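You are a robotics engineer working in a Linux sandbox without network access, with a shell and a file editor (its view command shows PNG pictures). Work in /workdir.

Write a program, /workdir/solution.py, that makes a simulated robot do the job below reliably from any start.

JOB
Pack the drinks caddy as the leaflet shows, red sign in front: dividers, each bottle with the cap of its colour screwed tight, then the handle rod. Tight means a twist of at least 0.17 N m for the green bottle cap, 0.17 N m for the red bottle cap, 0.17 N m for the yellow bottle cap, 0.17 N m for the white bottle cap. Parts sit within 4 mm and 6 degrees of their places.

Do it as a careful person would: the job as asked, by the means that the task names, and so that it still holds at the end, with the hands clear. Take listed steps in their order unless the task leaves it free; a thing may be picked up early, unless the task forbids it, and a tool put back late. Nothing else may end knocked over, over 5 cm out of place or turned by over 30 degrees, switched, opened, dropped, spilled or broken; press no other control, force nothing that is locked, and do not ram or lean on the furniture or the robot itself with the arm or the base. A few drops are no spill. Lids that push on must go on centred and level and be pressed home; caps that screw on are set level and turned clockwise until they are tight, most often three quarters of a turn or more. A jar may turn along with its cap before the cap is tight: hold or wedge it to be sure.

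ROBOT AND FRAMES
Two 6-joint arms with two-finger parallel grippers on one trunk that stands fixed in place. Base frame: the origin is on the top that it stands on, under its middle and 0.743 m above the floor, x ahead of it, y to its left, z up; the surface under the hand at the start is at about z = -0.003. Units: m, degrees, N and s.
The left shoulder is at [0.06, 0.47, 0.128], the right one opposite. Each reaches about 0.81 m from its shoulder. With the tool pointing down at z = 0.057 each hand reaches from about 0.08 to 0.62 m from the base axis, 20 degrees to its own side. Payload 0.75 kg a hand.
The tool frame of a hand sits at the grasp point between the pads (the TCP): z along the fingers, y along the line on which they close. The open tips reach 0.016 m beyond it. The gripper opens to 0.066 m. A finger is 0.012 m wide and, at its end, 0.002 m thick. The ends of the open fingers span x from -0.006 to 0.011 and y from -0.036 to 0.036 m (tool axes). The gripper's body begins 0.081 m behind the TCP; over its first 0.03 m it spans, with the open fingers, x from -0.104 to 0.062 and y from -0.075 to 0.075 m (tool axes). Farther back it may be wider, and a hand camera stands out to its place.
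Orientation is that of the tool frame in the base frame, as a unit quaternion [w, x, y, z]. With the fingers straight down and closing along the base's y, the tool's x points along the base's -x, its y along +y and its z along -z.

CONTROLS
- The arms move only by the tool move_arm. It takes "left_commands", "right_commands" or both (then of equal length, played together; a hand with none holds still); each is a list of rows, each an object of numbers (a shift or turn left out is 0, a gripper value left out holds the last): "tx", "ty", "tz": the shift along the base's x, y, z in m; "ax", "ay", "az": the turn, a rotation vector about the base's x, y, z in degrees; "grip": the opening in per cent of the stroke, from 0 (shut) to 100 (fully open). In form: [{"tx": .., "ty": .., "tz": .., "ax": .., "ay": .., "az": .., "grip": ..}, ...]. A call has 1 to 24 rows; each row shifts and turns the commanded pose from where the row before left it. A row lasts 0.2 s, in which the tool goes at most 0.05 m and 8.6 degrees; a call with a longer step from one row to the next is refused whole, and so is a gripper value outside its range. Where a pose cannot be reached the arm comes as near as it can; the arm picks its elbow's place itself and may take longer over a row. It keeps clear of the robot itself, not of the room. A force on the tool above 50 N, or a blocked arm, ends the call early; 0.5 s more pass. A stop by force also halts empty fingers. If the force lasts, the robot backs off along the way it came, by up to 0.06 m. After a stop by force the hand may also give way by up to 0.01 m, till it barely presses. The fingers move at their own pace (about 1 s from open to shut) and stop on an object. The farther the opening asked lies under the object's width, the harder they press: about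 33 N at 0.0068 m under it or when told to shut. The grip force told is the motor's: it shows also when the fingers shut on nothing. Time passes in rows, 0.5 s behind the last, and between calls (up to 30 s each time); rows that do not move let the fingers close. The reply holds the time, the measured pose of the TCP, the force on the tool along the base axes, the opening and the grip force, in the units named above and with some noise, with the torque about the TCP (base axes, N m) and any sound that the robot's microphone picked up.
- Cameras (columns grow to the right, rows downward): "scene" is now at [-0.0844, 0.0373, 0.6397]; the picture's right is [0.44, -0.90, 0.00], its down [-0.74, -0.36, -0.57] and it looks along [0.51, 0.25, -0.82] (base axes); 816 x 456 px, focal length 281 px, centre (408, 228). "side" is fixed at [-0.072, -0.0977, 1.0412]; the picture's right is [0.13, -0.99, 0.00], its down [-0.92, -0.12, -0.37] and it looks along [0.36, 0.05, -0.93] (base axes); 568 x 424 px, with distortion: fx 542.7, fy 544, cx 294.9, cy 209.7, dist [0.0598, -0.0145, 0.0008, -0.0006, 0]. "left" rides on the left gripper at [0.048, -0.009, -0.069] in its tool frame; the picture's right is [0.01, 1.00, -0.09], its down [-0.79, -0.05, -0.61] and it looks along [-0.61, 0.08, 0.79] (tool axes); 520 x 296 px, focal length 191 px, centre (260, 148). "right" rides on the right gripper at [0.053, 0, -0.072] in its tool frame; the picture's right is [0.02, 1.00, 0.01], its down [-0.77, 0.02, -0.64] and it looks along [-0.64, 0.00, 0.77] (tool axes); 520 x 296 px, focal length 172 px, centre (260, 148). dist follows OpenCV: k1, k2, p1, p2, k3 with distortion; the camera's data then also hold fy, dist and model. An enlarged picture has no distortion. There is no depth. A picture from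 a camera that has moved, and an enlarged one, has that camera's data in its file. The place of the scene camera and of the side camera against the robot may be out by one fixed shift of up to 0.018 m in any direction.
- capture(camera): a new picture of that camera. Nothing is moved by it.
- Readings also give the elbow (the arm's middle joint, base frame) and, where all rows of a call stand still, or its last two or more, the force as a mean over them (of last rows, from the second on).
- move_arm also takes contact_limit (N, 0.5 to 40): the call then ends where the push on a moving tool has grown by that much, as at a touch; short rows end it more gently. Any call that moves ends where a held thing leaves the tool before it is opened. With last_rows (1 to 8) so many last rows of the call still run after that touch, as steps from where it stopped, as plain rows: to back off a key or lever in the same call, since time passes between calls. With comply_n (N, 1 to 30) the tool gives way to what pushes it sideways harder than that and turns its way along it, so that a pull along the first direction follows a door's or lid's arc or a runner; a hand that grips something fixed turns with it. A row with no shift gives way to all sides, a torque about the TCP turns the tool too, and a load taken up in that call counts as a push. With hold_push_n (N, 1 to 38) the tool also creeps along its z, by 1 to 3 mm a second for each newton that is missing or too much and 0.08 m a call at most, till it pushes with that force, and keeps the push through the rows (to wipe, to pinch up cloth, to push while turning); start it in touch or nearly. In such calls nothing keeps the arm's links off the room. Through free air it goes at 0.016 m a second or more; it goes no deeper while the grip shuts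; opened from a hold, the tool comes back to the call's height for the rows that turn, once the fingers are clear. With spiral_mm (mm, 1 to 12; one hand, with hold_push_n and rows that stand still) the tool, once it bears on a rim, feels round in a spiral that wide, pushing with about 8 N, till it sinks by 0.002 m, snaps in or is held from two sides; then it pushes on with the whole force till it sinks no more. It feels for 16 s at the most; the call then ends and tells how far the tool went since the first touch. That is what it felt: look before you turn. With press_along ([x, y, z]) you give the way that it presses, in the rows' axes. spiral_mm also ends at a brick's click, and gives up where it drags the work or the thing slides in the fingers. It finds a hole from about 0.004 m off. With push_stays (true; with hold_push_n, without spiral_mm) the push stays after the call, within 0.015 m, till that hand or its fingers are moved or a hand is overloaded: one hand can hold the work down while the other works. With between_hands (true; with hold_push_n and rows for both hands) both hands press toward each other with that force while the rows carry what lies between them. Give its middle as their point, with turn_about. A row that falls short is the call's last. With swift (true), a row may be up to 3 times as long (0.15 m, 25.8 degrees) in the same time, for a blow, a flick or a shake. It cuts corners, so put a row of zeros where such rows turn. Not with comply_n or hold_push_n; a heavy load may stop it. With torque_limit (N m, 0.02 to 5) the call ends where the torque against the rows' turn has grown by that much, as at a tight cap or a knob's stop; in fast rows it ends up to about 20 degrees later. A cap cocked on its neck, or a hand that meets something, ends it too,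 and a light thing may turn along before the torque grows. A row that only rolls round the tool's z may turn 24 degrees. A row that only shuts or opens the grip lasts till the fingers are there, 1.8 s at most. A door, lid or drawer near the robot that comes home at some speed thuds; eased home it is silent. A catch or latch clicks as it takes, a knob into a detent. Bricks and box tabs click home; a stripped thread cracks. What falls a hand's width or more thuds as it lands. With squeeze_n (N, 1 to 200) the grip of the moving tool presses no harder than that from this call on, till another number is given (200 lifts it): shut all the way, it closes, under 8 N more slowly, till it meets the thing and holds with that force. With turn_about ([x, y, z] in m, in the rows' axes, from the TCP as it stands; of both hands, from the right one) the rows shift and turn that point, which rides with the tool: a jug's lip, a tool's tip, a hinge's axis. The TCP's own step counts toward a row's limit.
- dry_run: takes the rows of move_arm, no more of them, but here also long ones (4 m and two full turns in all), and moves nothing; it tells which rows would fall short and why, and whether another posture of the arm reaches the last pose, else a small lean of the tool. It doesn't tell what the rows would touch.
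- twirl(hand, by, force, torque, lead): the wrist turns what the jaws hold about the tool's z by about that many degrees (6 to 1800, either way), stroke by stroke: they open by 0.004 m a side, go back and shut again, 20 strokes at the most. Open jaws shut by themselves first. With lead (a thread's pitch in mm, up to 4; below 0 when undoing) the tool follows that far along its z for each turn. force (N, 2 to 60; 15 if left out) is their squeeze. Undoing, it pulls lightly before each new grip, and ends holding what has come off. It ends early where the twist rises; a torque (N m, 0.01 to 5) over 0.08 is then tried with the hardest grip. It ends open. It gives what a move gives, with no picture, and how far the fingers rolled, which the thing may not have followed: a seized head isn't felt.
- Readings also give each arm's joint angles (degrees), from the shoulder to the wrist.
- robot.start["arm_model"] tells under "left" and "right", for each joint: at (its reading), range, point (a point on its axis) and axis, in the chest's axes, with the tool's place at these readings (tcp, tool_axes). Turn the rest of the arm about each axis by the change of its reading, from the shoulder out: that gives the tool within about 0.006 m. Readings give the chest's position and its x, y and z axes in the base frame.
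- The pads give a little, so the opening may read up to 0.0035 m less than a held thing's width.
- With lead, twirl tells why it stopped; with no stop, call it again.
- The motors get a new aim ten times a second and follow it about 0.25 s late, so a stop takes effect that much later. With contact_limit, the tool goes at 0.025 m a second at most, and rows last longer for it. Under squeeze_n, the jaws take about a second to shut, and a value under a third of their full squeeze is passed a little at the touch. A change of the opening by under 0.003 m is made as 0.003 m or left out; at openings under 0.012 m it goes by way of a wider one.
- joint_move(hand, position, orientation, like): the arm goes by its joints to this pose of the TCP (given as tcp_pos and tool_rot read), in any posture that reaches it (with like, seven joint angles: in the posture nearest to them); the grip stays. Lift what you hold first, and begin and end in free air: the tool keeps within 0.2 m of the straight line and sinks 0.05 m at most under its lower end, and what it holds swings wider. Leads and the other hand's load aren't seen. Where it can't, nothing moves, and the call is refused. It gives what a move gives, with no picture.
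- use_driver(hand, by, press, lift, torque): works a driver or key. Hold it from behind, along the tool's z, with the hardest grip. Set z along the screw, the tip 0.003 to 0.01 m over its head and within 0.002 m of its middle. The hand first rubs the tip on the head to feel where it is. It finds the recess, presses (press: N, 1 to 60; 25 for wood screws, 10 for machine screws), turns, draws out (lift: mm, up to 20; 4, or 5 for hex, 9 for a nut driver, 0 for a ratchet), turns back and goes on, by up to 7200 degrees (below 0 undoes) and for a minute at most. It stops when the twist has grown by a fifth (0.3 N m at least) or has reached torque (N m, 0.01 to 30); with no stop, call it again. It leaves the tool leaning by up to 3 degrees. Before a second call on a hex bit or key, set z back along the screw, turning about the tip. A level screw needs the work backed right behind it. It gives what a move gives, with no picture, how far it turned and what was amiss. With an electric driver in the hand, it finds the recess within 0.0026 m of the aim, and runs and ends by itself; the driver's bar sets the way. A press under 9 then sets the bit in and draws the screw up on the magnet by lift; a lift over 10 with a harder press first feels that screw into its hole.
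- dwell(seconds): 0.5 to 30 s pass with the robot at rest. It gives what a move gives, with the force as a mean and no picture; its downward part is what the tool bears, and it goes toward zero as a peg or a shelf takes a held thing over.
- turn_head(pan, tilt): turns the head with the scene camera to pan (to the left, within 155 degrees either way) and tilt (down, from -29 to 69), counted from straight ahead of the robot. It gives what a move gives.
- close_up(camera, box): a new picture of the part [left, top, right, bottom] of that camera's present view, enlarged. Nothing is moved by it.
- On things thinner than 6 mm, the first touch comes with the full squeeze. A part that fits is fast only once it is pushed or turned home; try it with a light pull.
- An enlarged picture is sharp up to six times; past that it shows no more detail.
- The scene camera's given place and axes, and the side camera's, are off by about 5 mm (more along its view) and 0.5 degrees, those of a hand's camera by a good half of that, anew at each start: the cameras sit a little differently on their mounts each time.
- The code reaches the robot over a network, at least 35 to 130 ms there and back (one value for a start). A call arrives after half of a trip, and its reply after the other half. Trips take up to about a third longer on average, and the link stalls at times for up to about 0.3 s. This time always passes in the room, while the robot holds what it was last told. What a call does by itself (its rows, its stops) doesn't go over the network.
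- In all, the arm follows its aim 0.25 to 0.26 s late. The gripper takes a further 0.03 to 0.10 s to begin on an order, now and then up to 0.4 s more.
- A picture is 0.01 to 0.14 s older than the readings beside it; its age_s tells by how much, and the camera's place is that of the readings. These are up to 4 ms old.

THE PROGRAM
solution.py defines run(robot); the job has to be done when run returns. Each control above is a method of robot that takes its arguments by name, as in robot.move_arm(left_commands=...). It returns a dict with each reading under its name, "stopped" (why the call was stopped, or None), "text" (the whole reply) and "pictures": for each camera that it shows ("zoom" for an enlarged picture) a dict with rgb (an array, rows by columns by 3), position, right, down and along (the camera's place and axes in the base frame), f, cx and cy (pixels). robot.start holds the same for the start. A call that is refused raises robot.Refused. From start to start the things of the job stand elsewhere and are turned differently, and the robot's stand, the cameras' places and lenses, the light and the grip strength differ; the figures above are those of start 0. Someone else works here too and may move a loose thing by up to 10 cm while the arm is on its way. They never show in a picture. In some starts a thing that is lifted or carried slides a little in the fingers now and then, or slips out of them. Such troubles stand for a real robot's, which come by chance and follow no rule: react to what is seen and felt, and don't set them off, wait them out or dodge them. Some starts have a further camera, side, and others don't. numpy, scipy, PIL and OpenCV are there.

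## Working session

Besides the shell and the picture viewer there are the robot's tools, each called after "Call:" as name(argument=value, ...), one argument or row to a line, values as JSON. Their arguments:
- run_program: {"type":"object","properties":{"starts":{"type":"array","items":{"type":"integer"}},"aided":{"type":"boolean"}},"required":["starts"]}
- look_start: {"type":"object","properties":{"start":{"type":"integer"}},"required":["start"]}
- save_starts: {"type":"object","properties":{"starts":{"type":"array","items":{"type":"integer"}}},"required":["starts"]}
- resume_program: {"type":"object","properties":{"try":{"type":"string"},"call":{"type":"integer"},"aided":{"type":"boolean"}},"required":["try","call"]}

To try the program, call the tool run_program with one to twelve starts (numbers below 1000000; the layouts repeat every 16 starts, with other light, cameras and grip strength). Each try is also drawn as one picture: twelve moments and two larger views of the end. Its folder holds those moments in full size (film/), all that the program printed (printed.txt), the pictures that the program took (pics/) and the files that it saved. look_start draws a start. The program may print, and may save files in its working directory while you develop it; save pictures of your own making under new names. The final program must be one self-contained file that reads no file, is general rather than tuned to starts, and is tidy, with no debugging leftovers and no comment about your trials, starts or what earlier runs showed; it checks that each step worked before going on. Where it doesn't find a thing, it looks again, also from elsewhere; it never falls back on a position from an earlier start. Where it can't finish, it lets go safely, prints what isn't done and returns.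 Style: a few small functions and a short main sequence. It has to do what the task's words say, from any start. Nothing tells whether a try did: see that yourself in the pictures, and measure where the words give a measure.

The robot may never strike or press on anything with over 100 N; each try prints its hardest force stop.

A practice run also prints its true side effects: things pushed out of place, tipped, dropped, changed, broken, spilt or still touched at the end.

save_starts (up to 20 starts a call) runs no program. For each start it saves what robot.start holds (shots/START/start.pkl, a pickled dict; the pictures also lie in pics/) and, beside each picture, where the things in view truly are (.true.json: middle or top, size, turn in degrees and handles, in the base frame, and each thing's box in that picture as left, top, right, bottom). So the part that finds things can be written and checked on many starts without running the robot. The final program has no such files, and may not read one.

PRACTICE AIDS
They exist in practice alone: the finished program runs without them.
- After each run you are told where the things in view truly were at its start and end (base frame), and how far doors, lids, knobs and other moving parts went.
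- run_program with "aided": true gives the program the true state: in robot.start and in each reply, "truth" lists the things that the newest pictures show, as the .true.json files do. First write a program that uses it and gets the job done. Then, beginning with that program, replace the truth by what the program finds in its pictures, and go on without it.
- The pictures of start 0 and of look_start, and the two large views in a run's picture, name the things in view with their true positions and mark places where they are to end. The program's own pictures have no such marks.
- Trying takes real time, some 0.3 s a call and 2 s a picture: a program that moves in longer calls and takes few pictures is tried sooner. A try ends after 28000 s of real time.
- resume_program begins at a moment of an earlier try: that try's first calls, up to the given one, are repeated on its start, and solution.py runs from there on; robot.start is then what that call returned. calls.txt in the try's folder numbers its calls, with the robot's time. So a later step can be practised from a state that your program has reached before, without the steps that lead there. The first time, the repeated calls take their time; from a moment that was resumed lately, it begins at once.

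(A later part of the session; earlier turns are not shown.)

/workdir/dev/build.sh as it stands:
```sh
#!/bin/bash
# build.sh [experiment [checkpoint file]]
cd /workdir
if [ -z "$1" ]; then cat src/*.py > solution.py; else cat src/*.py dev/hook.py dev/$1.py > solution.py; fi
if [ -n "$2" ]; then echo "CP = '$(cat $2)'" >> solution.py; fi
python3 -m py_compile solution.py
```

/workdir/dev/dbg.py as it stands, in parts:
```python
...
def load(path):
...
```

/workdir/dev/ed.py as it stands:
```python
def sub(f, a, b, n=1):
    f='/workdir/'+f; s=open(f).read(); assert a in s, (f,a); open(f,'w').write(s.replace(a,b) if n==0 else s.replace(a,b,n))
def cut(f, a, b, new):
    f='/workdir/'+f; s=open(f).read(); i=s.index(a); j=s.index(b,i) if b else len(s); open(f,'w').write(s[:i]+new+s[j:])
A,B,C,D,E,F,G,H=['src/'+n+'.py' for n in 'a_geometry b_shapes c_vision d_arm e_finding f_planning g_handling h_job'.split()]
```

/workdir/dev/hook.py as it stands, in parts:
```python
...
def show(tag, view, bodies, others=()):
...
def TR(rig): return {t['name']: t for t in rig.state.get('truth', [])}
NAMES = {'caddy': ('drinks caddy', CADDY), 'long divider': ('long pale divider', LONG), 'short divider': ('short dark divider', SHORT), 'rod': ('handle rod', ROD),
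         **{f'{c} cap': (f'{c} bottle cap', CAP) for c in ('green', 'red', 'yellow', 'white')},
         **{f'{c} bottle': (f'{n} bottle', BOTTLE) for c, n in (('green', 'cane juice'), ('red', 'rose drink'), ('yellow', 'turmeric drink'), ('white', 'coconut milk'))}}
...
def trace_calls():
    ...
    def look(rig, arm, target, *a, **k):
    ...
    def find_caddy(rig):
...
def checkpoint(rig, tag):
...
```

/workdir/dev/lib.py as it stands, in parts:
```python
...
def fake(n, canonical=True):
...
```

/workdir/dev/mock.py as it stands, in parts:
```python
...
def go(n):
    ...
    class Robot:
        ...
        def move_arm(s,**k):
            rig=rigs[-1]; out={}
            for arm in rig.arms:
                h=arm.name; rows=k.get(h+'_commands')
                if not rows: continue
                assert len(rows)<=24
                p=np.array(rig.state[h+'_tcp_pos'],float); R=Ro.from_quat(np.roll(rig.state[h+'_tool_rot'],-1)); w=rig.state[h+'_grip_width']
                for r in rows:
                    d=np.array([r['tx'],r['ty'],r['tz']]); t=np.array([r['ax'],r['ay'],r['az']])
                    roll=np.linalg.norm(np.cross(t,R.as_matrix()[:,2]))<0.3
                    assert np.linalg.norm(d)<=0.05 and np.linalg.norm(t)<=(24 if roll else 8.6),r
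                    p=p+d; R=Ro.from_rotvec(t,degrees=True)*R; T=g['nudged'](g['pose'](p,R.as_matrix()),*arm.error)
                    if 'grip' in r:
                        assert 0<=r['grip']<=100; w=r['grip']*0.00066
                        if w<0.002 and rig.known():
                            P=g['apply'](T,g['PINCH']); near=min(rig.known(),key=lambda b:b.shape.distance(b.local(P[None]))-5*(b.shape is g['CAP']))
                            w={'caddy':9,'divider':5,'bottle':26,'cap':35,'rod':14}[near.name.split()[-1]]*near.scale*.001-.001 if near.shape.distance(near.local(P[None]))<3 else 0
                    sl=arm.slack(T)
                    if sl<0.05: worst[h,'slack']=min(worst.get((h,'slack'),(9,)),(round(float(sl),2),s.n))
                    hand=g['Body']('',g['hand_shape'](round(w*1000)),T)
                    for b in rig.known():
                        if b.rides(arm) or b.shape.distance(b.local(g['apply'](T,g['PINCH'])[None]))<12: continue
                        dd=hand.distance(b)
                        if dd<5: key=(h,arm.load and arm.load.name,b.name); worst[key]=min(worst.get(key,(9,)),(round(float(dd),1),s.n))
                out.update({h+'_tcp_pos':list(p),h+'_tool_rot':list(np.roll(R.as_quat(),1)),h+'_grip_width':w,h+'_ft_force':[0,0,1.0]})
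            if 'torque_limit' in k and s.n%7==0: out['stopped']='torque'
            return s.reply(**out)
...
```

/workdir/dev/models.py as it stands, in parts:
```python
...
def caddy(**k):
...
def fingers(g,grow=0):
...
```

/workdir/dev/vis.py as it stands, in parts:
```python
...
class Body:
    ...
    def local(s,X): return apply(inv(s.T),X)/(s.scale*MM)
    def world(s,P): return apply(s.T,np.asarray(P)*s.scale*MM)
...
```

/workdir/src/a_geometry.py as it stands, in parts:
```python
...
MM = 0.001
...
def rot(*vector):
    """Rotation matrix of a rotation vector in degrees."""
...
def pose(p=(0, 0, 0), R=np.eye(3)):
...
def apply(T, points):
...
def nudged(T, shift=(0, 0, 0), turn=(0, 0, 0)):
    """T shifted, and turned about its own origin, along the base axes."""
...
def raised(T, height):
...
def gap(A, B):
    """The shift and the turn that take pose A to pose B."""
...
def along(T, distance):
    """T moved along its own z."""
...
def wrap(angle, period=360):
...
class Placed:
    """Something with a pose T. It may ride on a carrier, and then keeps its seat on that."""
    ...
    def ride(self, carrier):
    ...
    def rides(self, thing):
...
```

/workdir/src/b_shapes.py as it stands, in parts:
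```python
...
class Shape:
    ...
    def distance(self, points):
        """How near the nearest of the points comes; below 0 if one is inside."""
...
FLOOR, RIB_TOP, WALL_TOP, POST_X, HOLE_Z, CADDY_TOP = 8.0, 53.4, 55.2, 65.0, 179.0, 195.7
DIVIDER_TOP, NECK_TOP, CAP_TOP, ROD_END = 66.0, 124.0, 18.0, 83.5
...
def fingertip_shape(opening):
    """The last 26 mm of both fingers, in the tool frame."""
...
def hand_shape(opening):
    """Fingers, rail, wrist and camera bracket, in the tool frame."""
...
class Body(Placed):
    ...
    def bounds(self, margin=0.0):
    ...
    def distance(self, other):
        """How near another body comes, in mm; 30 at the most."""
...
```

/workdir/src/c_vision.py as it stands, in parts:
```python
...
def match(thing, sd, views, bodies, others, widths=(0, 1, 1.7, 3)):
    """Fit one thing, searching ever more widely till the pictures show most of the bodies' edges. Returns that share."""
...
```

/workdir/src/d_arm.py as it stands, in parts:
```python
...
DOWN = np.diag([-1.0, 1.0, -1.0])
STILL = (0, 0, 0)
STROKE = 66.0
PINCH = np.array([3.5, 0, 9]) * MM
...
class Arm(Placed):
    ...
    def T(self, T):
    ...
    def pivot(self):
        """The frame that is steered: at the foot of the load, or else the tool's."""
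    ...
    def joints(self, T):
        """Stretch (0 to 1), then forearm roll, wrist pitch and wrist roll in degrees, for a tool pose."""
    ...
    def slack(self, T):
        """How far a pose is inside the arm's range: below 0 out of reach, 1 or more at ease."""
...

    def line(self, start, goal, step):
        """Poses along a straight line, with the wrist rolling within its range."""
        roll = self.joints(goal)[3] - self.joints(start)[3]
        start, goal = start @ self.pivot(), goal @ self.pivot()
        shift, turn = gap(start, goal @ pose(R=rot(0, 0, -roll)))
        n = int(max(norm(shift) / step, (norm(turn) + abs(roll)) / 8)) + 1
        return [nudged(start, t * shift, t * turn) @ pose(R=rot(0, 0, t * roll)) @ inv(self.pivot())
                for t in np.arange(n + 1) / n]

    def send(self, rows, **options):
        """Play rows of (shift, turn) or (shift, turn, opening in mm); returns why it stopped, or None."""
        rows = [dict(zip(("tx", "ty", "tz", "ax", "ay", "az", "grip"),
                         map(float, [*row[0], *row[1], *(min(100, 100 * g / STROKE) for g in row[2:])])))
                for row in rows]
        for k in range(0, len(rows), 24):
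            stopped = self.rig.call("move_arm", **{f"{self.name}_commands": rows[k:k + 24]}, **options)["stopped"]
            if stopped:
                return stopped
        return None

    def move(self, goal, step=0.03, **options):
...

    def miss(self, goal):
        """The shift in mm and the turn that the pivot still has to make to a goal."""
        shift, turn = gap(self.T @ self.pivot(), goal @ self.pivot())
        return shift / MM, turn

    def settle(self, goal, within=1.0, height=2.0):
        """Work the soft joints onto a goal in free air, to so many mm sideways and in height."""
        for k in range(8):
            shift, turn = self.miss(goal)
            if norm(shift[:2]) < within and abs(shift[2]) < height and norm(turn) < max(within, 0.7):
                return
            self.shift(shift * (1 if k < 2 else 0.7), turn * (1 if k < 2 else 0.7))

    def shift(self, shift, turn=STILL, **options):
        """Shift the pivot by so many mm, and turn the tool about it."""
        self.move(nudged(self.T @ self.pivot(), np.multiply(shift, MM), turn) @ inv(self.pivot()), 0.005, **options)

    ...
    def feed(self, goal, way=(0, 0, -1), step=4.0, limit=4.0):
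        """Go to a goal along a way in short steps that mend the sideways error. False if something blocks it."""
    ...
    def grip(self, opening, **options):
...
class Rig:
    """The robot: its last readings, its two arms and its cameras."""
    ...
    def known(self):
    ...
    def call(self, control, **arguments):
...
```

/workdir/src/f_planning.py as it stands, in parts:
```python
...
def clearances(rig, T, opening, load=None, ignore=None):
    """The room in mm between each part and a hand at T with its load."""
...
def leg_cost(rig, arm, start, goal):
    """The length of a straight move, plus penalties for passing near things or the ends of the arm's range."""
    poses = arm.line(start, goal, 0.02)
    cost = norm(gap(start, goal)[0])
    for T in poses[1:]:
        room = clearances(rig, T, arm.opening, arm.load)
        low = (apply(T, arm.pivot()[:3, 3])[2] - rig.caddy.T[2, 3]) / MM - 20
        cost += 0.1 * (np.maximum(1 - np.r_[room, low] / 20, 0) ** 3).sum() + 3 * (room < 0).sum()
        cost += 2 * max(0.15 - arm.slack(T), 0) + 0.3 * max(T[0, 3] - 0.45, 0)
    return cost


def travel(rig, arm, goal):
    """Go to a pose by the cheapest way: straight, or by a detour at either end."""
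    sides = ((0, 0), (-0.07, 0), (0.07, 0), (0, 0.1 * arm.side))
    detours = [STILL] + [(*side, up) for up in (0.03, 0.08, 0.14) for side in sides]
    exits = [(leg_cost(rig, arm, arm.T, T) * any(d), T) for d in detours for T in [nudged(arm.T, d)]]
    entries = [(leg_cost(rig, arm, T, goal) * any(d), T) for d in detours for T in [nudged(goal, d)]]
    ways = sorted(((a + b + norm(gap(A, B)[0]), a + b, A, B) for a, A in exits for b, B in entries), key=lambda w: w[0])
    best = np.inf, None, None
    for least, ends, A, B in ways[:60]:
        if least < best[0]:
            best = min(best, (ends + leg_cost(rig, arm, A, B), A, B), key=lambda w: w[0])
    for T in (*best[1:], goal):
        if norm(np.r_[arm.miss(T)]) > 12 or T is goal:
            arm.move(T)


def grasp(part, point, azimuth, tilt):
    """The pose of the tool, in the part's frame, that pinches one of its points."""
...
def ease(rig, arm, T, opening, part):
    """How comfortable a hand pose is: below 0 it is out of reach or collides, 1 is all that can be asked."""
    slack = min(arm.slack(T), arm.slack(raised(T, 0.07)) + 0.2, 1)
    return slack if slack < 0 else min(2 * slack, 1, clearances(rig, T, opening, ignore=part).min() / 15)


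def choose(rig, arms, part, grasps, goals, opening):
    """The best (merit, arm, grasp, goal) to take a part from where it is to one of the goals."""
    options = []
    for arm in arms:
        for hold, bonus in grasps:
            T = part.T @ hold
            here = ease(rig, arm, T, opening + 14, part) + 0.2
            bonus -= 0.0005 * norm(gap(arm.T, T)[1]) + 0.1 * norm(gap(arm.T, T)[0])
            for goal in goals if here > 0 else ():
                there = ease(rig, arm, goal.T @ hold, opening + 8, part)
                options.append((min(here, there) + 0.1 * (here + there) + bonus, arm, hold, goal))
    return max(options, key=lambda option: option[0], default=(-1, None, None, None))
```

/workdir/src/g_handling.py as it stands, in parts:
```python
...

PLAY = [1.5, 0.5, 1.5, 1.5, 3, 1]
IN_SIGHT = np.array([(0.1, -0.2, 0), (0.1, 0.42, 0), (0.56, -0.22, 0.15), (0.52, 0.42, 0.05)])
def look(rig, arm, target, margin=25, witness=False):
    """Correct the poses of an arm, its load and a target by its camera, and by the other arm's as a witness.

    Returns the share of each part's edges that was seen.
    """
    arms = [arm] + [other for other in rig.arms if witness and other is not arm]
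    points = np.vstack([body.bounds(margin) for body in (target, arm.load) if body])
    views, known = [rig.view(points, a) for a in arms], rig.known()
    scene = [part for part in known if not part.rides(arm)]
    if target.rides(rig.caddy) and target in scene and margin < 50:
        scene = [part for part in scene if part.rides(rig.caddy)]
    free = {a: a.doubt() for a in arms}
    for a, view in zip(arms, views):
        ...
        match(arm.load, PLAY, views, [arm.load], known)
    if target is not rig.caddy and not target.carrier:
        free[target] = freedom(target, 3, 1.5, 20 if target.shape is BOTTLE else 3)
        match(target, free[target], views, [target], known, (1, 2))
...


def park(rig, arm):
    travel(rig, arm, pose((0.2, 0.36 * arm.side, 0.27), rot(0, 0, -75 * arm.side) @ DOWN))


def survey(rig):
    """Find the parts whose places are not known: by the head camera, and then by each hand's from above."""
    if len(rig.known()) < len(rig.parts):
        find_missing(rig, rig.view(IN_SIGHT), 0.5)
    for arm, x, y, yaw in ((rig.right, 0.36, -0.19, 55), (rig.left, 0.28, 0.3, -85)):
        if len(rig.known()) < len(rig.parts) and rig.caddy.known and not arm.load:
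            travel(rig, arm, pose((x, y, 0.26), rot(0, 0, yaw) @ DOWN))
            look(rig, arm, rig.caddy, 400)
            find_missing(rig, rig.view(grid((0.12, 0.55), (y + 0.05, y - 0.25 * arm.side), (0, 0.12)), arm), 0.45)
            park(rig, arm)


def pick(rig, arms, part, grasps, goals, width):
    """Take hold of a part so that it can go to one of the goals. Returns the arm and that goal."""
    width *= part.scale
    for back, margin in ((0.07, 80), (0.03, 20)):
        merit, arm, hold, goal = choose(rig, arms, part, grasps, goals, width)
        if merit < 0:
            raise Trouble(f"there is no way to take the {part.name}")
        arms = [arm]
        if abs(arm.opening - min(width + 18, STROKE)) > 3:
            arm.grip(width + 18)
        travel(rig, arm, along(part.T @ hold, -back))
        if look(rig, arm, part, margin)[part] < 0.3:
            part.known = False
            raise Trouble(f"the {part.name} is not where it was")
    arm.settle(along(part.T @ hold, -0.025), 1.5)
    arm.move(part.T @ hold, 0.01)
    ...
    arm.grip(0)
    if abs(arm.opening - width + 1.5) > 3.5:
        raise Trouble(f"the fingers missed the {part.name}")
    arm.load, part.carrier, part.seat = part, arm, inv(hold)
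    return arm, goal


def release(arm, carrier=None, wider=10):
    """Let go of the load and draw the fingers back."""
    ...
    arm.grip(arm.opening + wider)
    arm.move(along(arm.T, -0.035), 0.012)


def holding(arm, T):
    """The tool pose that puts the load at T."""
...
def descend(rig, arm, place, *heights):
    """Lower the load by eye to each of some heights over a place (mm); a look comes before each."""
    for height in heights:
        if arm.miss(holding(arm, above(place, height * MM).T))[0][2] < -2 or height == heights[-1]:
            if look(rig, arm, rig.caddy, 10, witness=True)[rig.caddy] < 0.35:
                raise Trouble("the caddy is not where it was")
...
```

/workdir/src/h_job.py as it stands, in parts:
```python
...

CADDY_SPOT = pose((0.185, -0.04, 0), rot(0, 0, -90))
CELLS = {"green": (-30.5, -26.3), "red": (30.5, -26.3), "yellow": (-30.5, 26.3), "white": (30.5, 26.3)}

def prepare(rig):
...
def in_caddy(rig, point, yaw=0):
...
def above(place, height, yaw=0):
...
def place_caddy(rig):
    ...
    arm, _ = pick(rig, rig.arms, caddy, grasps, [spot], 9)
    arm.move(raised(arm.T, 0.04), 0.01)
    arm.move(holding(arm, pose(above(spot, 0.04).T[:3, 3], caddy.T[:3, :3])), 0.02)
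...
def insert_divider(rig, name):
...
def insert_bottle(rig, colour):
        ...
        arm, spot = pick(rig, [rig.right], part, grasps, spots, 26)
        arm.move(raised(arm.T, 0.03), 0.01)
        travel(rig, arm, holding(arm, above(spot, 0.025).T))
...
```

View /workdir/w/m.png

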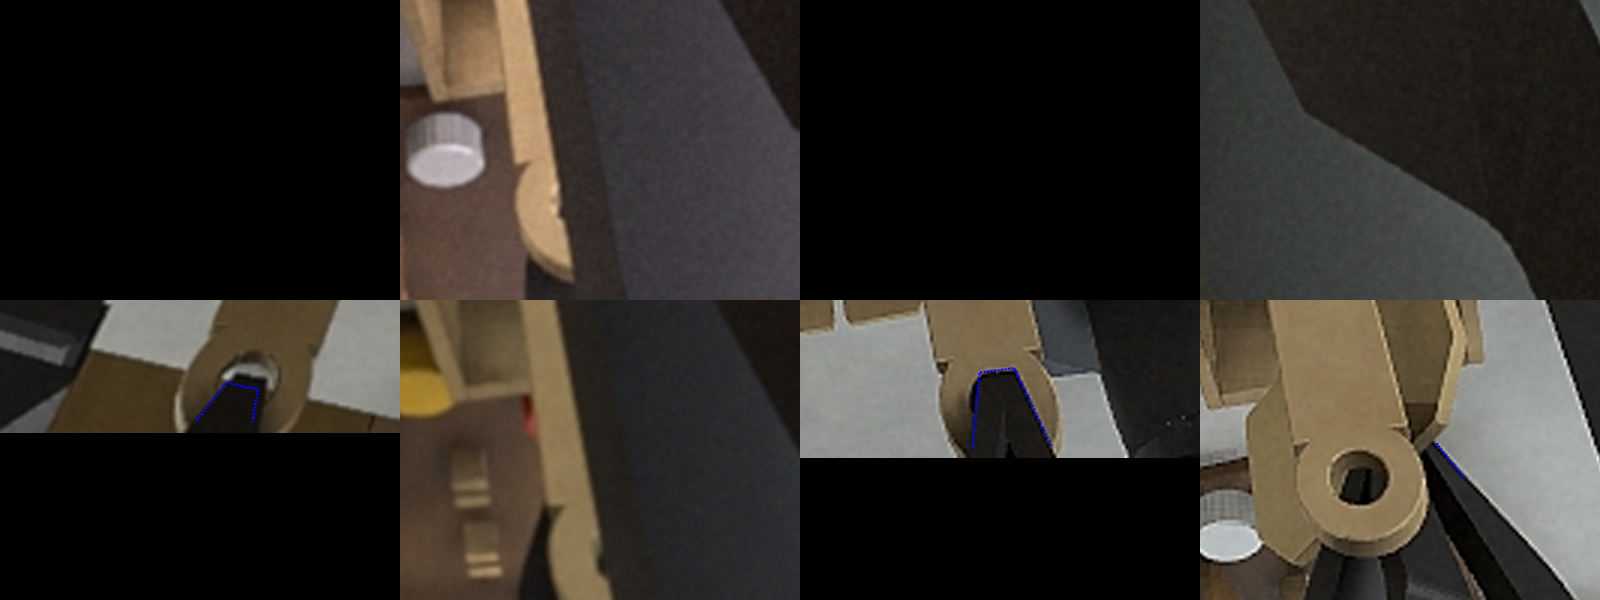

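```bash
cd /workdir && ls runs/020_start0/film | tail -3; grep -A3 "choose red" runs/020_start0/log.txt | head -5 | cut -c1-150; grep "choose green" runs/020_start2/log.txt | tail -1;  python3 dev/mont.py 2 0.8 runs/020_start0/film/$(ls runs/020_start0/film | tail -1) runs/020_start2/film/$(ls runs/020_start2/film | tail -1) runs/020_start0/v062* runs/020_start2/v038*; python3 -c "
import pickle;d=pickle.load(open('shots/0/start.pkl','rb'))
for h in ('left','right'): print(d['arm_model'][h]['range'])"
```

```text
09_214s.png
10_252s.png
11_286s.png
choose red bottle 0.51 right at [  0.     0.   124.98] z [-0.   -0.5  -0.87] x [-0.86 -0.05 -0.5 ] 0.1s
choose red bottle 0.50 right at [  0.     0.   124.98] z [-0.   -0.5  -0.87] x [-0.86 -0.05 -0.5 ] 0.1s
#250 v61 look right red bottle 0.58  corr [0.69 3.07 7.52] [ 1.14 -1.93  0.22] 1s
choose red bottle 0.53 right at [  0.     0.   124.98] z [-0.   -0.5  -0.87] x [-0.86 -0.05 -0.5 ] 0.1s
#253 v62 look right red bottle 0.50  corr [ 2.31  0.13 -2.35] [ 0.18  1.43 -0.2 ] 1s
choose green bottle 1.15 right at [  0.     0.   122.41] z [ 0.25 -0.07 -0.97] x [-0.22 -0.94 -0.25] 0.3s
[[-175.0, 175.0], [-104.0, 70.0], [0.0, 0.0], [2.0, 178.0], [-175.0, 175.0], [-105.0, 126.0], [-175.0, 175.0]]
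[[-175.0, 175.0], [-104.0, 70.0], [0.0, 0.0], [2.0, 178.0], [-175.0, 175.0], [-105.0, 126.0], [-175.0, 175.0]]
```

View /workdir/w/m.png

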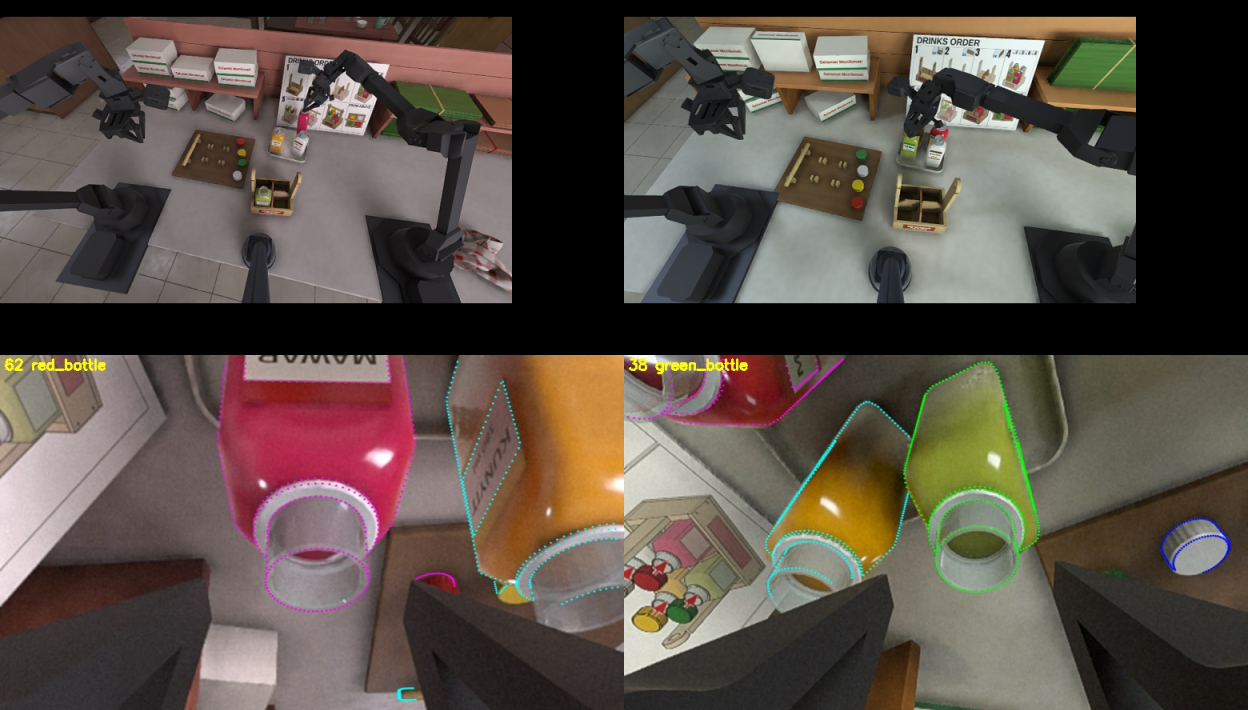

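```bash
cd /workdir && sed -n '/v5 look/,/CHECKPOINT caddy/p' runs/020_start2/log.txt | sed 's/est.*tilt/tilt/' | cut -c1-330; python3 - <<'EOF'
exec(open('/workdir/dev/ed.py').read())
cut(D,'    def line(','    def send(','''    def line(self, start, goal, step):
        """Poses along a straight line. They turn about the vertical, the way round that the wrist allows."""
        roll = self.joints(goal)[3] - self.joints(start)[3]
        start, goal = start @ self.pivot(), goal @ self.pivot()
        *_, z, w = Rotation.from_matrix((goal @ inv(start))[:3, :3]).as_quat()
        yaw = wrap(2 * np.degrees(np.arctan2(z, w)) + roll) - roll
        shift, tilt = gap(start, nudged(goal, turn=(0, 0, -yaw)))
        n = int(max(norm(shift) / step, (norm(tilt) + abs(yaw)) / 8)) + 1
        return [nudged(nudged(start, t * shift, t * tilt), turn=(0, 0, t * yaw)) @ inv(self.pivot())
                for t in np.arange(n + 1) / n]

''')
cut(D,'    def settle(','    def shift(','')
sub(F,'''    sides = ((0, 0), (-0.07, 0), (0.07, 0), (0, 0.1 * arm.side))
''','''    sides = ((0, 0), (-0.07, 0), (0.07, 0), (0, 0.1 * arm.side), (-0.1, 0.17 * arm.side))
''')
sub(F,"cost += 2 * max(0.15 - arm.slack(T), 0)","cost += 5 * max(0.2 - arm.slack(T), 0)")
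sub(F,"ways[:60]","ways[:120]")
cut(G,'def park(','def survey','''def park(rig, arm):
    """Take an arm aside, from where it watches the caddy through its open fingers."""
    at = np.array([0.05, 0.285 * arm.side, 0.23])
    x, y, _ = (rig.caddy.T if rig.caddy.known else CADDY_SPOT)[:3, 3] - at
    travel(rig, arm, pose(at, rot(0, 0, np.degrees(np.arctan2(y, x))) @ rot(0, -15, 0) @ DOWN))
    if arm.opening < STROKE - 3:
        arm.grip(STROKE)


def gauge(rig):
    """The head cannot tell size from distance: scale the parts about it till the fingertips look their true size."""
    eye, ratios = rig.head.T[:3, 3], []
    for arm in rig.arms:
        look(rig, arm, rig.caddy, 120)
        tips = Body("fingertips", fingertip_shape(STROKE), arm.T)
        view = rig.view(tips.bounds(15))
        view.hands = []
        share = match(tips, [4, 4, 4, 0.2, 0.2, 0.2], [view], [tips], (), (1, 2))
        show('tips', view, [tips]); print('gauge', share, rig.caddy.scale * norm(tips.T[:3, 3] - eye) / norm(arm.T[:3, 3] - eye), G(arm.T, tips.T))
        if share > 0.35:
            ratios.append(norm(tips.T[:3, 3] - eye) / norm(arm.T[:3, 3] - eye))
    ratio = np.clip(np.mean(ratios or 1), 0.96, 1.04)
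    for thing in [*rig.arms, *rig.known()]:
        thing.T = nudged(thing.T, (ratio - 1) * (thing.T[:3, 3] - eye))
    for part in rig.known():
        part.scale *= ratio


''')
cut(G,"    arm.settle(along(part.T @ hold, -0.025), 1.5)","    if abs(arm.opening - width",'''    arm.feed(part.T @ hold, (part.T @ hold)[:3, 2], 6, 8)
    arm.grip(0)
    print('grip', part.name, f'{arm.opening / part.scale:.1f}', part.local(apply(arm.T, PINCH)))
''')
sub(G,"arm.load, part.carrier, part.seat = part, arm, inv(hold)","""part.ride(arm)
    part.seat[1, 3] -= apply(part.seat @ hold, PINCH)[1]
    arm.load = part""")
sub(G,"PLAY = [1.5","CADDY_SPOT = pose((0.185, -0.04, 0), rot(0, 0, -90))\nPLAY = [1.5")
sub(H,"CADDY_SPOT = pose((0.185, -0.04, 0), rot(0, 0, -90))\n","")
sub(H,"    for arm in rig.arms:\n        look(rig, arm, rig.caddy, 120)\n","    gauge(rig)\n")
EOF
dev/build.sh e5 && (python3 dev/mock.py 0 1 2 3 4 5 6 7 > w/m1.txt & python3 dev/mock.py 8 9 10 11 12 13 14 15 > w/m2.txt; wait; cat w/m1.txt w/m2.txt | sed "s/'//g" | cut -c1-250)
```

```text
#20 v5 look right caddy 0.72  corr [ 0.39 -0.39 -1.33] [0.21 0.26 0.36] 1s
#31 v7 look right caddy 0.64 load 0.64 tilt 7 corr [ 3.72 -1.48 -3.11] [-0.19 -0.35  0.46] 3s
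   #34 feed True -1.7,5.5,-5.0 F0.0 | 0.3,1.7,-1.5 F-0.8 | -0.9,-0.6,1.5 F-0.6 turn [-0.01  0.15  0.1 ]
#36 v9 look right caddy 0.69 load 0.69 tilt 0 corr [ 0.62 -1.53 -1.12] [0.21 0.34 0.2 ] 3s
   #43 feed False 0.3,0.9,-13.4 F-1.1 | 1.1,0.2,-13.6 F-1.8 | -1.0,-1.8,-13.8 F-0.2 | -1.3,-0.5,-12.1 F-1.6 | -0.8,1.0,-7.7 F-2.6 | -1.3,-0.7,-5.0 F-0.2 | -0.5,-2.2,-2.1 F8.8 turn [-0.29 -0.03  0.07]
#49 v10 caddy [178.4  -71.74   6.81] -89.7 moved [ -6.6  -31.74   0.36] [-0.43 -0.22  0.34] ([0.173, -0.068, 0.089], -89.0)
CHECKPOINT caddy 49 time 77.9
0 calls 350 {(left, None, short divider): (4.6, 150), (right, slack): (-0.34, 249), (right, None, caddy): (4.1, 297)}
1 calls 356 {(left, slack): (-0.66, 1)}
2 calls 350 {(left, None, short divider): (4.7, 151), (right, slack): (0.04, 299)}
3 calls 354 {(left, slack): (-0.15, 1), (left, None, long divider): (5.0, 99), (right, slack): (-0.27, 170)}
4 calls 372 {}
5 calls 344 {}
6 calls 382 {(left, None, short divider): (4.5, 149), (right, slack): (0.04, 217), (right, None, caddy): (4.4, 330)}
7 calls 346 {}
8 calls 378 {}
9 calls 352 {(left, None, short divider): (4.8, 150), (right, slack): (-0.24, 250), (right, None, caddy): (4.1, 299)}
10 calls 346 {(right, slack): (-0.27, 167)}
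11 calls 346 {}
12 calls 344 {}
13 calls 345 {}
14 calls 353 {(left, slack): (-0.07, 1), (left, None, short divider): (4.5, 150)}
15 calls 351 {(left, slack): (-1.06, 1), (left, None, short divider): (4.3, 151)}
```

```bash
cd /workdir && python3 - <<'EOF'
exec(open('/workdir/dev/ed.py').read())
sub(D,"    def miss(self","""    def reach(self, goal, step=0.03):
        \"\"\"Move, and make up for it if the soft joints fall well short.\"\"\"
        self.move(goal, step)
        if norm(self.miss(goal)[0]) > 8:
            self.move(goal, 0.01)

    def miss(self""")
sub(F,"            arm.move(T)","            arm.reach(T)")
sub(G,"arm.move(along(arm.T, -0.035), 0.012)","arm.reach(along(arm.T, -0.045), 0.012)")
sub(H,"arm.move(raised(arm.T, 0.04), 0.01","arm.reach(raised(arm.T, 0.04), 0.01",0)
sub(H,"arm.move(raised(arm.T, 0.03), 0.01","arm.reach(raised(arm.T, 0.03), 0.01",0)
sub('dev/mock.py',"(round(float(sl),2),s.n))","(round(float(sl),2),s.n,str(np.round(arm.joints(T),2)),str(np.round(T[:3,3],2))))")
sub('dev/mock.py',"if sl<0.05:","if sl<0.05 and s.n>8:")
sub('dev/mock.py',"if dd<5:","if dd<3.5:")
EOF
dev/build.sh e5 && (python3 dev/mock.py 0 2 > w/m1.txt & python3 dev/mock.py 3 6 > w/m2.txt; wait; cat w/m1.txt w/m2.txt | sed "s/'//g" | cut -c1-250)
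```

```text
0 calls 348 {(right, slack): (-0.53, 248, [  0.84 -25.59  97.72 121.2 ], [ 0.14 -0.06  0.17])}
2 calls 348 {(right, slack): (0.04, 297, [  0.98  -7.66 118.04 -29.85], [ 0.35 -0.08  0.19])}
3 calls 352 {(right, slack): (-0.27, 168, [  1.   -31.   108.93  64.04], [ 0.46 -0.07  0.25])}
6 calls 381 {(right, slack): (0.04, 217, [  0.98 -34.77  75.5   51.32], [0.48 0.01 0.24])}
```

```bash
cd /workdir && python3 - <<'EOF'
exec(open('/workdir/dev/ed.py').read())
sub(F,"slack = min(arm.slack(T), arm.slack(raised(T, 0.07)) + 0.2, 1)","slack = min(arm.slack(T), arm.slack(raised(T, 0.08)) + 0.1, arm.slack(along(T, -0.06)) + 0.1, 1)")
EOF
dev/build.sh e5 && (python3 dev/mock.py 0 9 > w/m1.txt & python3 dev/mock.py 3 10 > w/m2.txt; wait; cat w/m1.txt w/m2.txt | sed "s/'//g" | cut -c1-250)
```

```text
0 calls 347 {}
9 calls 379 {}
3 calls 351 {}
10 calls 346 {}
```

```bash
cd /workdir && cat > dev/t15.py <<'EOF'
exec(open('/workdir/dev/lib.py').read())
for n in (4,3):
    rig=fake(n); c=rig.caddy; print('scale',c.scale)
    for k,xy in CELLS.items():
        rig.parts[k+' bottle'].T=in_caddy(rig,(*xy,FLOOR)).T; rig.parts[k+' cap'].T=in_caddy(rig,(*xy,FLOOR+111)).T
    for k in CELLS:
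        cap=rig.parts[k+' cap']
        Ts=[cap.T@grasp(cap,(0,0,13),az,0) for az in range(0,360,10)]
        print(k.ljust(6),' '.join(f'{clearances(rig,T,35*c.scale+7,ignore=cap).min():3.0f}' for T in Ts)) if 0 else None
        print(k.ljust(6),' '.join(f'{Body("",hand_shape(round(35*c.scale+7)),T).distance(c):3.0f}' for T in Ts))
        for a in rig.arms: print(a.name.ljust(6),' '.join(f'{min(a.slack(T),.9)*10:3.0f}' for T in Ts))
EOF
python3 dev/t15.py
```

```text
scale 0.931899641577061
green    1  -4  -9 -11 -10 -11 -11 -11 -11  -9  -8  -3   1   5   9  12   8   4  -0  -5  -9 -11 -10 -11 -11 -11 -11  -9  -7  -3   2   5   9  13   8   5
left     9   9   9   9   9   9   9   9   9   9   9   9   9   9   9   9   9   3  -2  -7  -3   2   7   9   9   9   9   9   9   9   9   9   9   9   9   9
right   -1   4   9   9   9   9   9   9   9   9   9   9   9   9   9   9   9   9   9   9   9   9   9   9   9   9   9   9   9   9   9   9   6   1  -4  -6
red     -0   5   8  13   9   5   1  -3  -8 -10 -10 -11 -10 -10 -10 -10  -9  -4   1   5   9  13  10   5   2  -3  -8 -10 -10 -11 -10 -10 -11 -10 -10  -5
left     3   3   3   3   3   3   3   3   4   4   4   4   4   4   4   5   5   3  -2  -7  -3   2   5   5   4   4   4   4   4   4   4   3   3   3   3   3
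right   -0   5   9   9   9   9   9   9   9   9   9   9   9   9   9   9   9   9   9   9   9   9   9   9   9   9   9   9   9   9   9   9   6   1  -5  -5
yellow   1   5  10  13  10   5   1  -3  -8 -11 -11 -11 -11 -10 -11 -10 -10  -5  -0   5   9  13  10   5   1  -3  -8 -11 -11 -11 -11 -10 -10 -10  -9  -4
left     9   9   9   9   9   9   9   9   9   9   9   9   9   9   9   9   9   6   1  -4  -6  -1   4   9   9   9   9   9   9   9   9   9   9   9   9   9
right    2   7   9   9   9   9   9   9   9   9   9   9   9   9   9   9   9   9   9   9   9   9   9   9   9   9   9   9   9   9   9   9   4  -1  -7  -3
white    0  -5  -9 -11 -11 -10 -11 -11 -11 -11  -7  -3   1   5   9  13   9   5   1  -4  -9 -11 -10 -10 -11 -11 -11 -11  -8  -4   0   5   9  12   8   5
left     0   0   0   0   0   0   0   1   1   1   1   1   1   1   2   2   2   2   0  -5  -5  -0   2   2   2   2   1   1   1   1   1   1   1   0   0   0
right    3   8   9   9   9   9   9   9   9   9   9   9   9   9   9   9   9   9   9   9   9   9   9   9   9   9   9   9   9   9   9   7   2  -3  -7  -2
scale 1.0701484895033282
green    1  -4  -9  -9 -11 -10 -11 -10 -10 -11  -8  -4   1   6  11  15  10   5   1  -5 -10  -9 -11 -10 -11 -10 -10 -11  -8  -3   1   6  11  15  11   6
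left     9   9   9   9   9   9   9   9   9   9   9   9   9   9   9   9   8   3  -2  -7  -3   2   7   9   9   9   9   9   9   9   9   9   9   9   9   9
right   -2   3   9   9   9   9   9   9   9   9   9   9   9   9   9   9   9   9   9   9   9   9   9   9   9   9   9   9   9   9   9   9   7   2  -3  -7
red      1   5  10  14  10   6   1  -3  -9 -10 -11 -11 -10 -11 -10 -10 -10  -4   1   6  11  14  11   6   2  -2  -8 -10 -11 -11 -10 -11 -10 -10 -10  -5
left     0   0   0   0   0   0   0   1   1   1   1   1   1   1   2   2   2   2  -2  -7  -3   2   2   2   2   1   1   1   1   1   1   1   0   0   0   0
right   -1   4   9   9   9   9   9   9   9   9   9   9   9   9   9   9   9   9   9   9   9   9   9   9   9   9   9   9   9   9   9   9   6   1  -4  -6
yellow   1   6  11  15  11   6   2  -3  -8 -11 -11 -11 -11 -11 -10 -11 -10  -4   1   5  11  14  10   6   1  -4  -9 -11 -11 -11 -11 -11 -10 -11 -10  -4
left     9   9   9   9   9   9   9   9   9   9   9   9   9   9   9   9   9   6   1  -4  -6  -1   4   9   9   9   9   9   9   9   9   9   9   9   9   9
right    2   7   9   9   9   9   9   9   9   9   9   9   9   9   9   9   9   9   9   9   9   9   9   9   9   9   9   9   9   9   9   8   3  -2  -7  -3
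white    1  -5 -10 -10 -10 -11 -11 -11 -11 -10  -8  -3   2   6  11  14  11   6   1  -4  -9 -10 -10 -11 -11 -11 -11 -10  -9  -3   1   5  11  14  10   5
left    -3  -3  -3  -3  -3  -3  -3  -3  -3  -2  -2  -2  -2  -2  -2  -2  -1  -1  -1  -5  -5  -1  -1  -1  -2  -2  -2  -2  -2  -2  -2  -3  -3  -3  -3  -3
right    3   8   9   9   9   9   9   9   9   9   9   9   9   9   9   9   9   9   9   9   9   9   9   9   9   9   9   9   9   9   9   7   2  -3  -7  -2
```

```bash
cd /workdir && cat >> src/h_job.py <<'EOF'


def set_cap(rig, colour):
    cap, bottle = rig.parts[f"{colour} cap"], rig.parts[f"{colour} bottle"]
    places = [Placed(bottle.at((0, 0, NECK_TOP - 12), rot(0, 0, yaw)), bottle) for yaw in range(0, 360, 15)]
    grasps = [(grasp(cap, (0, 0, 13), azimuth, tilt), -0.006 * abs(tilt))
              for azimuth in range(0, 360, 30) for tilt in (-30, -15, 0, 15, 30)]
    arm, place = pick(rig, [rig.left], cap, grasps, places, 35)
    arm.reach(raised(arm.T, 0.04), 0.012)
    mouth = above(place, 12 * cap.scale * MM)
    travel(rig, arm, holding(arm, above(mouth, 0.035).T))
    print('DESC', descend(rig, arm, mouth, 18, 6, -20))
    look(rig, arm, bottle, 10, witness=True)
    print('cap on bottle', bottle.local(cap.T[:3, 3]), gap(bottle.T, cap.T)[1])
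    release(arm, bottle, 8)
    park(rig, arm)
EOF
python3 - <<'EOF'
exec(open('/workdir/dev/ed.py').read())
sub(G,"""            if look(rig, arm, rig.caddy, 10, witness=True)[rig.caddy] < 0.35:""","""            if look(rig, arm, target, 10, witness=True)[rig.caddy] < 0.35:""")
sub(G,"""    for height in heights:
        if arm.miss""","""    target = next((part for part in reversed(rig.known()) if place.rides(part)), rig.caddy)
    for height in heights:
        if arm.miss""")
sub(G,"""    points = np.vstack([body.bounds(margin) for body in (target, arm.load) if body])""","""    points = np.vstack([part.bounds(margin) for part in rig.known() if target.rides(part) or part is arm.load])""")
sub(G,"""    if target is not rig.caddy and not target.carrier:
""","""    if target.carrier and target is not rig.caddy:
        free[target] = [1.5, 1.5, 0.5, 0.7, 0.7, 3]
    elif target is not rig.caddy:
""")
sub(F,"""    options = []
    for arm in arms:""","""    options = []
    for arm in arms:
        rated = {}""")
sub(F,"""                there = ease(rig, arm, goal.T @ hold, opening + 8, part)
""","""                key = tuple((goal.T @ hold).round(3).flat)
                there = rated[key] = rated.get(key) or ease(rig, arm, goal.T @ hold, opening + 8, part)
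""")
EOF
cat > dev/e8.py <<'EOF'
def twist_test(rig, colour, limit):
    arm=rig.right; cap, bottle = rig.parts[f"{colour} cap"], rig.parts[f"{colour} bottle"]
    X,Y=CELLS[colour]; az=30 if X*Y<0 else 150
    cap.T=pose(bottle.world((0,0,112)))
    def spot():
        return max((pose(cap.world((0,0,12)), rig.caddy.T[:3,:3]@rot(0,0,a)@DOWN)@pose((-0.002,0,-0.009)) for a in (az,az+180)), key=arm.slack)
    arm.grip(35*cap.scale+9)
    travel(rig,arm,raised(spot(),0.045))
    look(rig,arm,bottle,10,witness=True); arm.feed(raised(spot(),0.022))
    look(rig,arm,cap,10,witness=True); print('cap',bottle.local(cap.T[:3,3]))
    arm.feed(spot())
    def st(tag):
        T=TR(rig); c,b,k=T.get(NAMES[cap.name][0]),T.get(NAMES[bottle.name][0]),T.get('drinks caddy')
        print(f'  #{rig.n} {tag} M',rig.state['right_moment'][2],'F',rig.state['right_ft_force'],f'w{arm.opening:.1f} roll',rig.state['right_joint angles'][-1],'cap',c and (c['yaw'],c['centre'][2],c['tilt']),'bot',b and (b['yaw'],b['tilt']),'caddy',k and k['yaw'], c and {a:v for a,v in c.items() if a not in ('name','centre','size','yaw','tilt','foot_top_z')})
    z=arm.read[:3,2]
    arm.send([(STILL,-20*z)]); st('start')
    for k in range(18):
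        arm.grip(0); st('shut'); m0=rig.state['right_moment'][2]
        for j in range(4):
            stop=arm.send([(STILL,10*z)]); st(f's{k}.{j}')
            if abs(rig.state['right_moment'][2])>limit or stop: break
        done=abs(rig.state['right_moment'][2])>limit or stop
        if k==0 or done: print(rig.state['text'][:600])
        arm.grip(35*cap.scale+7); rig.call('capture',camera='left'); st('open')
        if done: break
        arm.send([(STILL,-20*z)]*2)
    arm.reach(raised(arm.T,0.08)); park(rig,arm); find_caddy(rig)
trace_calls()
@guarded
def run(robot):
    rig = Rig(robot); t0=time.time()
    prepare(rig); print('scale', rig.caddy.scale, TR(rig) and TR(rig)['drinks caddy']['size'][2]/.1953, time.time()-t0)
    place_caddy(rig); checkpoint(rig,'caddy')
    insert_divider(rig, 'long divider'); find_caddy(rig); checkpoint(rig,'long')
    insert_divider(rig, 'short divider'); find_caddy(rig); checkpoint(rig,'short')
    for c in CELLS: insert_bottle(rig, c); checkpoint(rig,c)
    park(rig, rig.right); find_caddy(rig); checkpoint(rig,'bottles')
    for c in CELLS: set_cap(rig,c); checkpoint(rig,c+'cap')
    twist_test(rig,'green',0.4); checkpoint(rig,'tw1')
    twist_test(rig,'white',0.8); checkpoint(rig,'tw2')
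    print(time.time()-t0)
EOF
dev/build.sh e8 && (python3 dev/mock.py 0 > w/m1.txt & python3 dev/mock.py 3 > w/m2.txt; wait; cat w/m1.txt w/m2.txt | sed "s/'//g" | cut -c1-350; grep "choose.*cap" w/mock/log.txt | cut -c1-110| head -8)
```

```text
0 calls 862 {(right, None, caddy): (2.1, 712)}
3 calls 867 {(right, None, caddy): (2.7, 721)}
choose green cap 0.67 left at [ 0.    0.   13.91] z [ 0.  0. -1.] x [-0.5  -0.87 -0.  ] 0.3s
choose green cap 0.72 left at [ 0.    0.   13.91] z [ 0.  0. -1.] x [-0.5  -0.87 -0.  ] 0.2s
choose red cap 0.59 left at [ 0.    0.   13.91] z [-0.26  0.   -0.97] x [-0.68  0.68 -0.26] 0.2s
choose red cap 0.61 left at [ 0.    0.   13.91] z [-0.26  0.   -0.97] x [-0.68  0.68 -0.26] 0.2s
choose yellow cap 0.62 left at [ 0.    0.   13.91] z [ 0.  0. -1.] x [-0.5   0.87  0.  ] 0.3s
choose yellow cap 0.70 left at [ 0.    0.   13.91] z [ 0.  0. -1.] x [-0.5   0.87  0.  ] 0.3s
choose white cap 0.59 left at [ 0.    0.   13.91] z [ 0.13 -0.22 -0.97] x [ 0.    0.97 -0.26] 0.2s
choose white cap 0.62 left at [ 0.    0.   13.91] z [ 0.13 -0.22 -0.97] x [ 0.    0.97 -0.26] 0.2s
```

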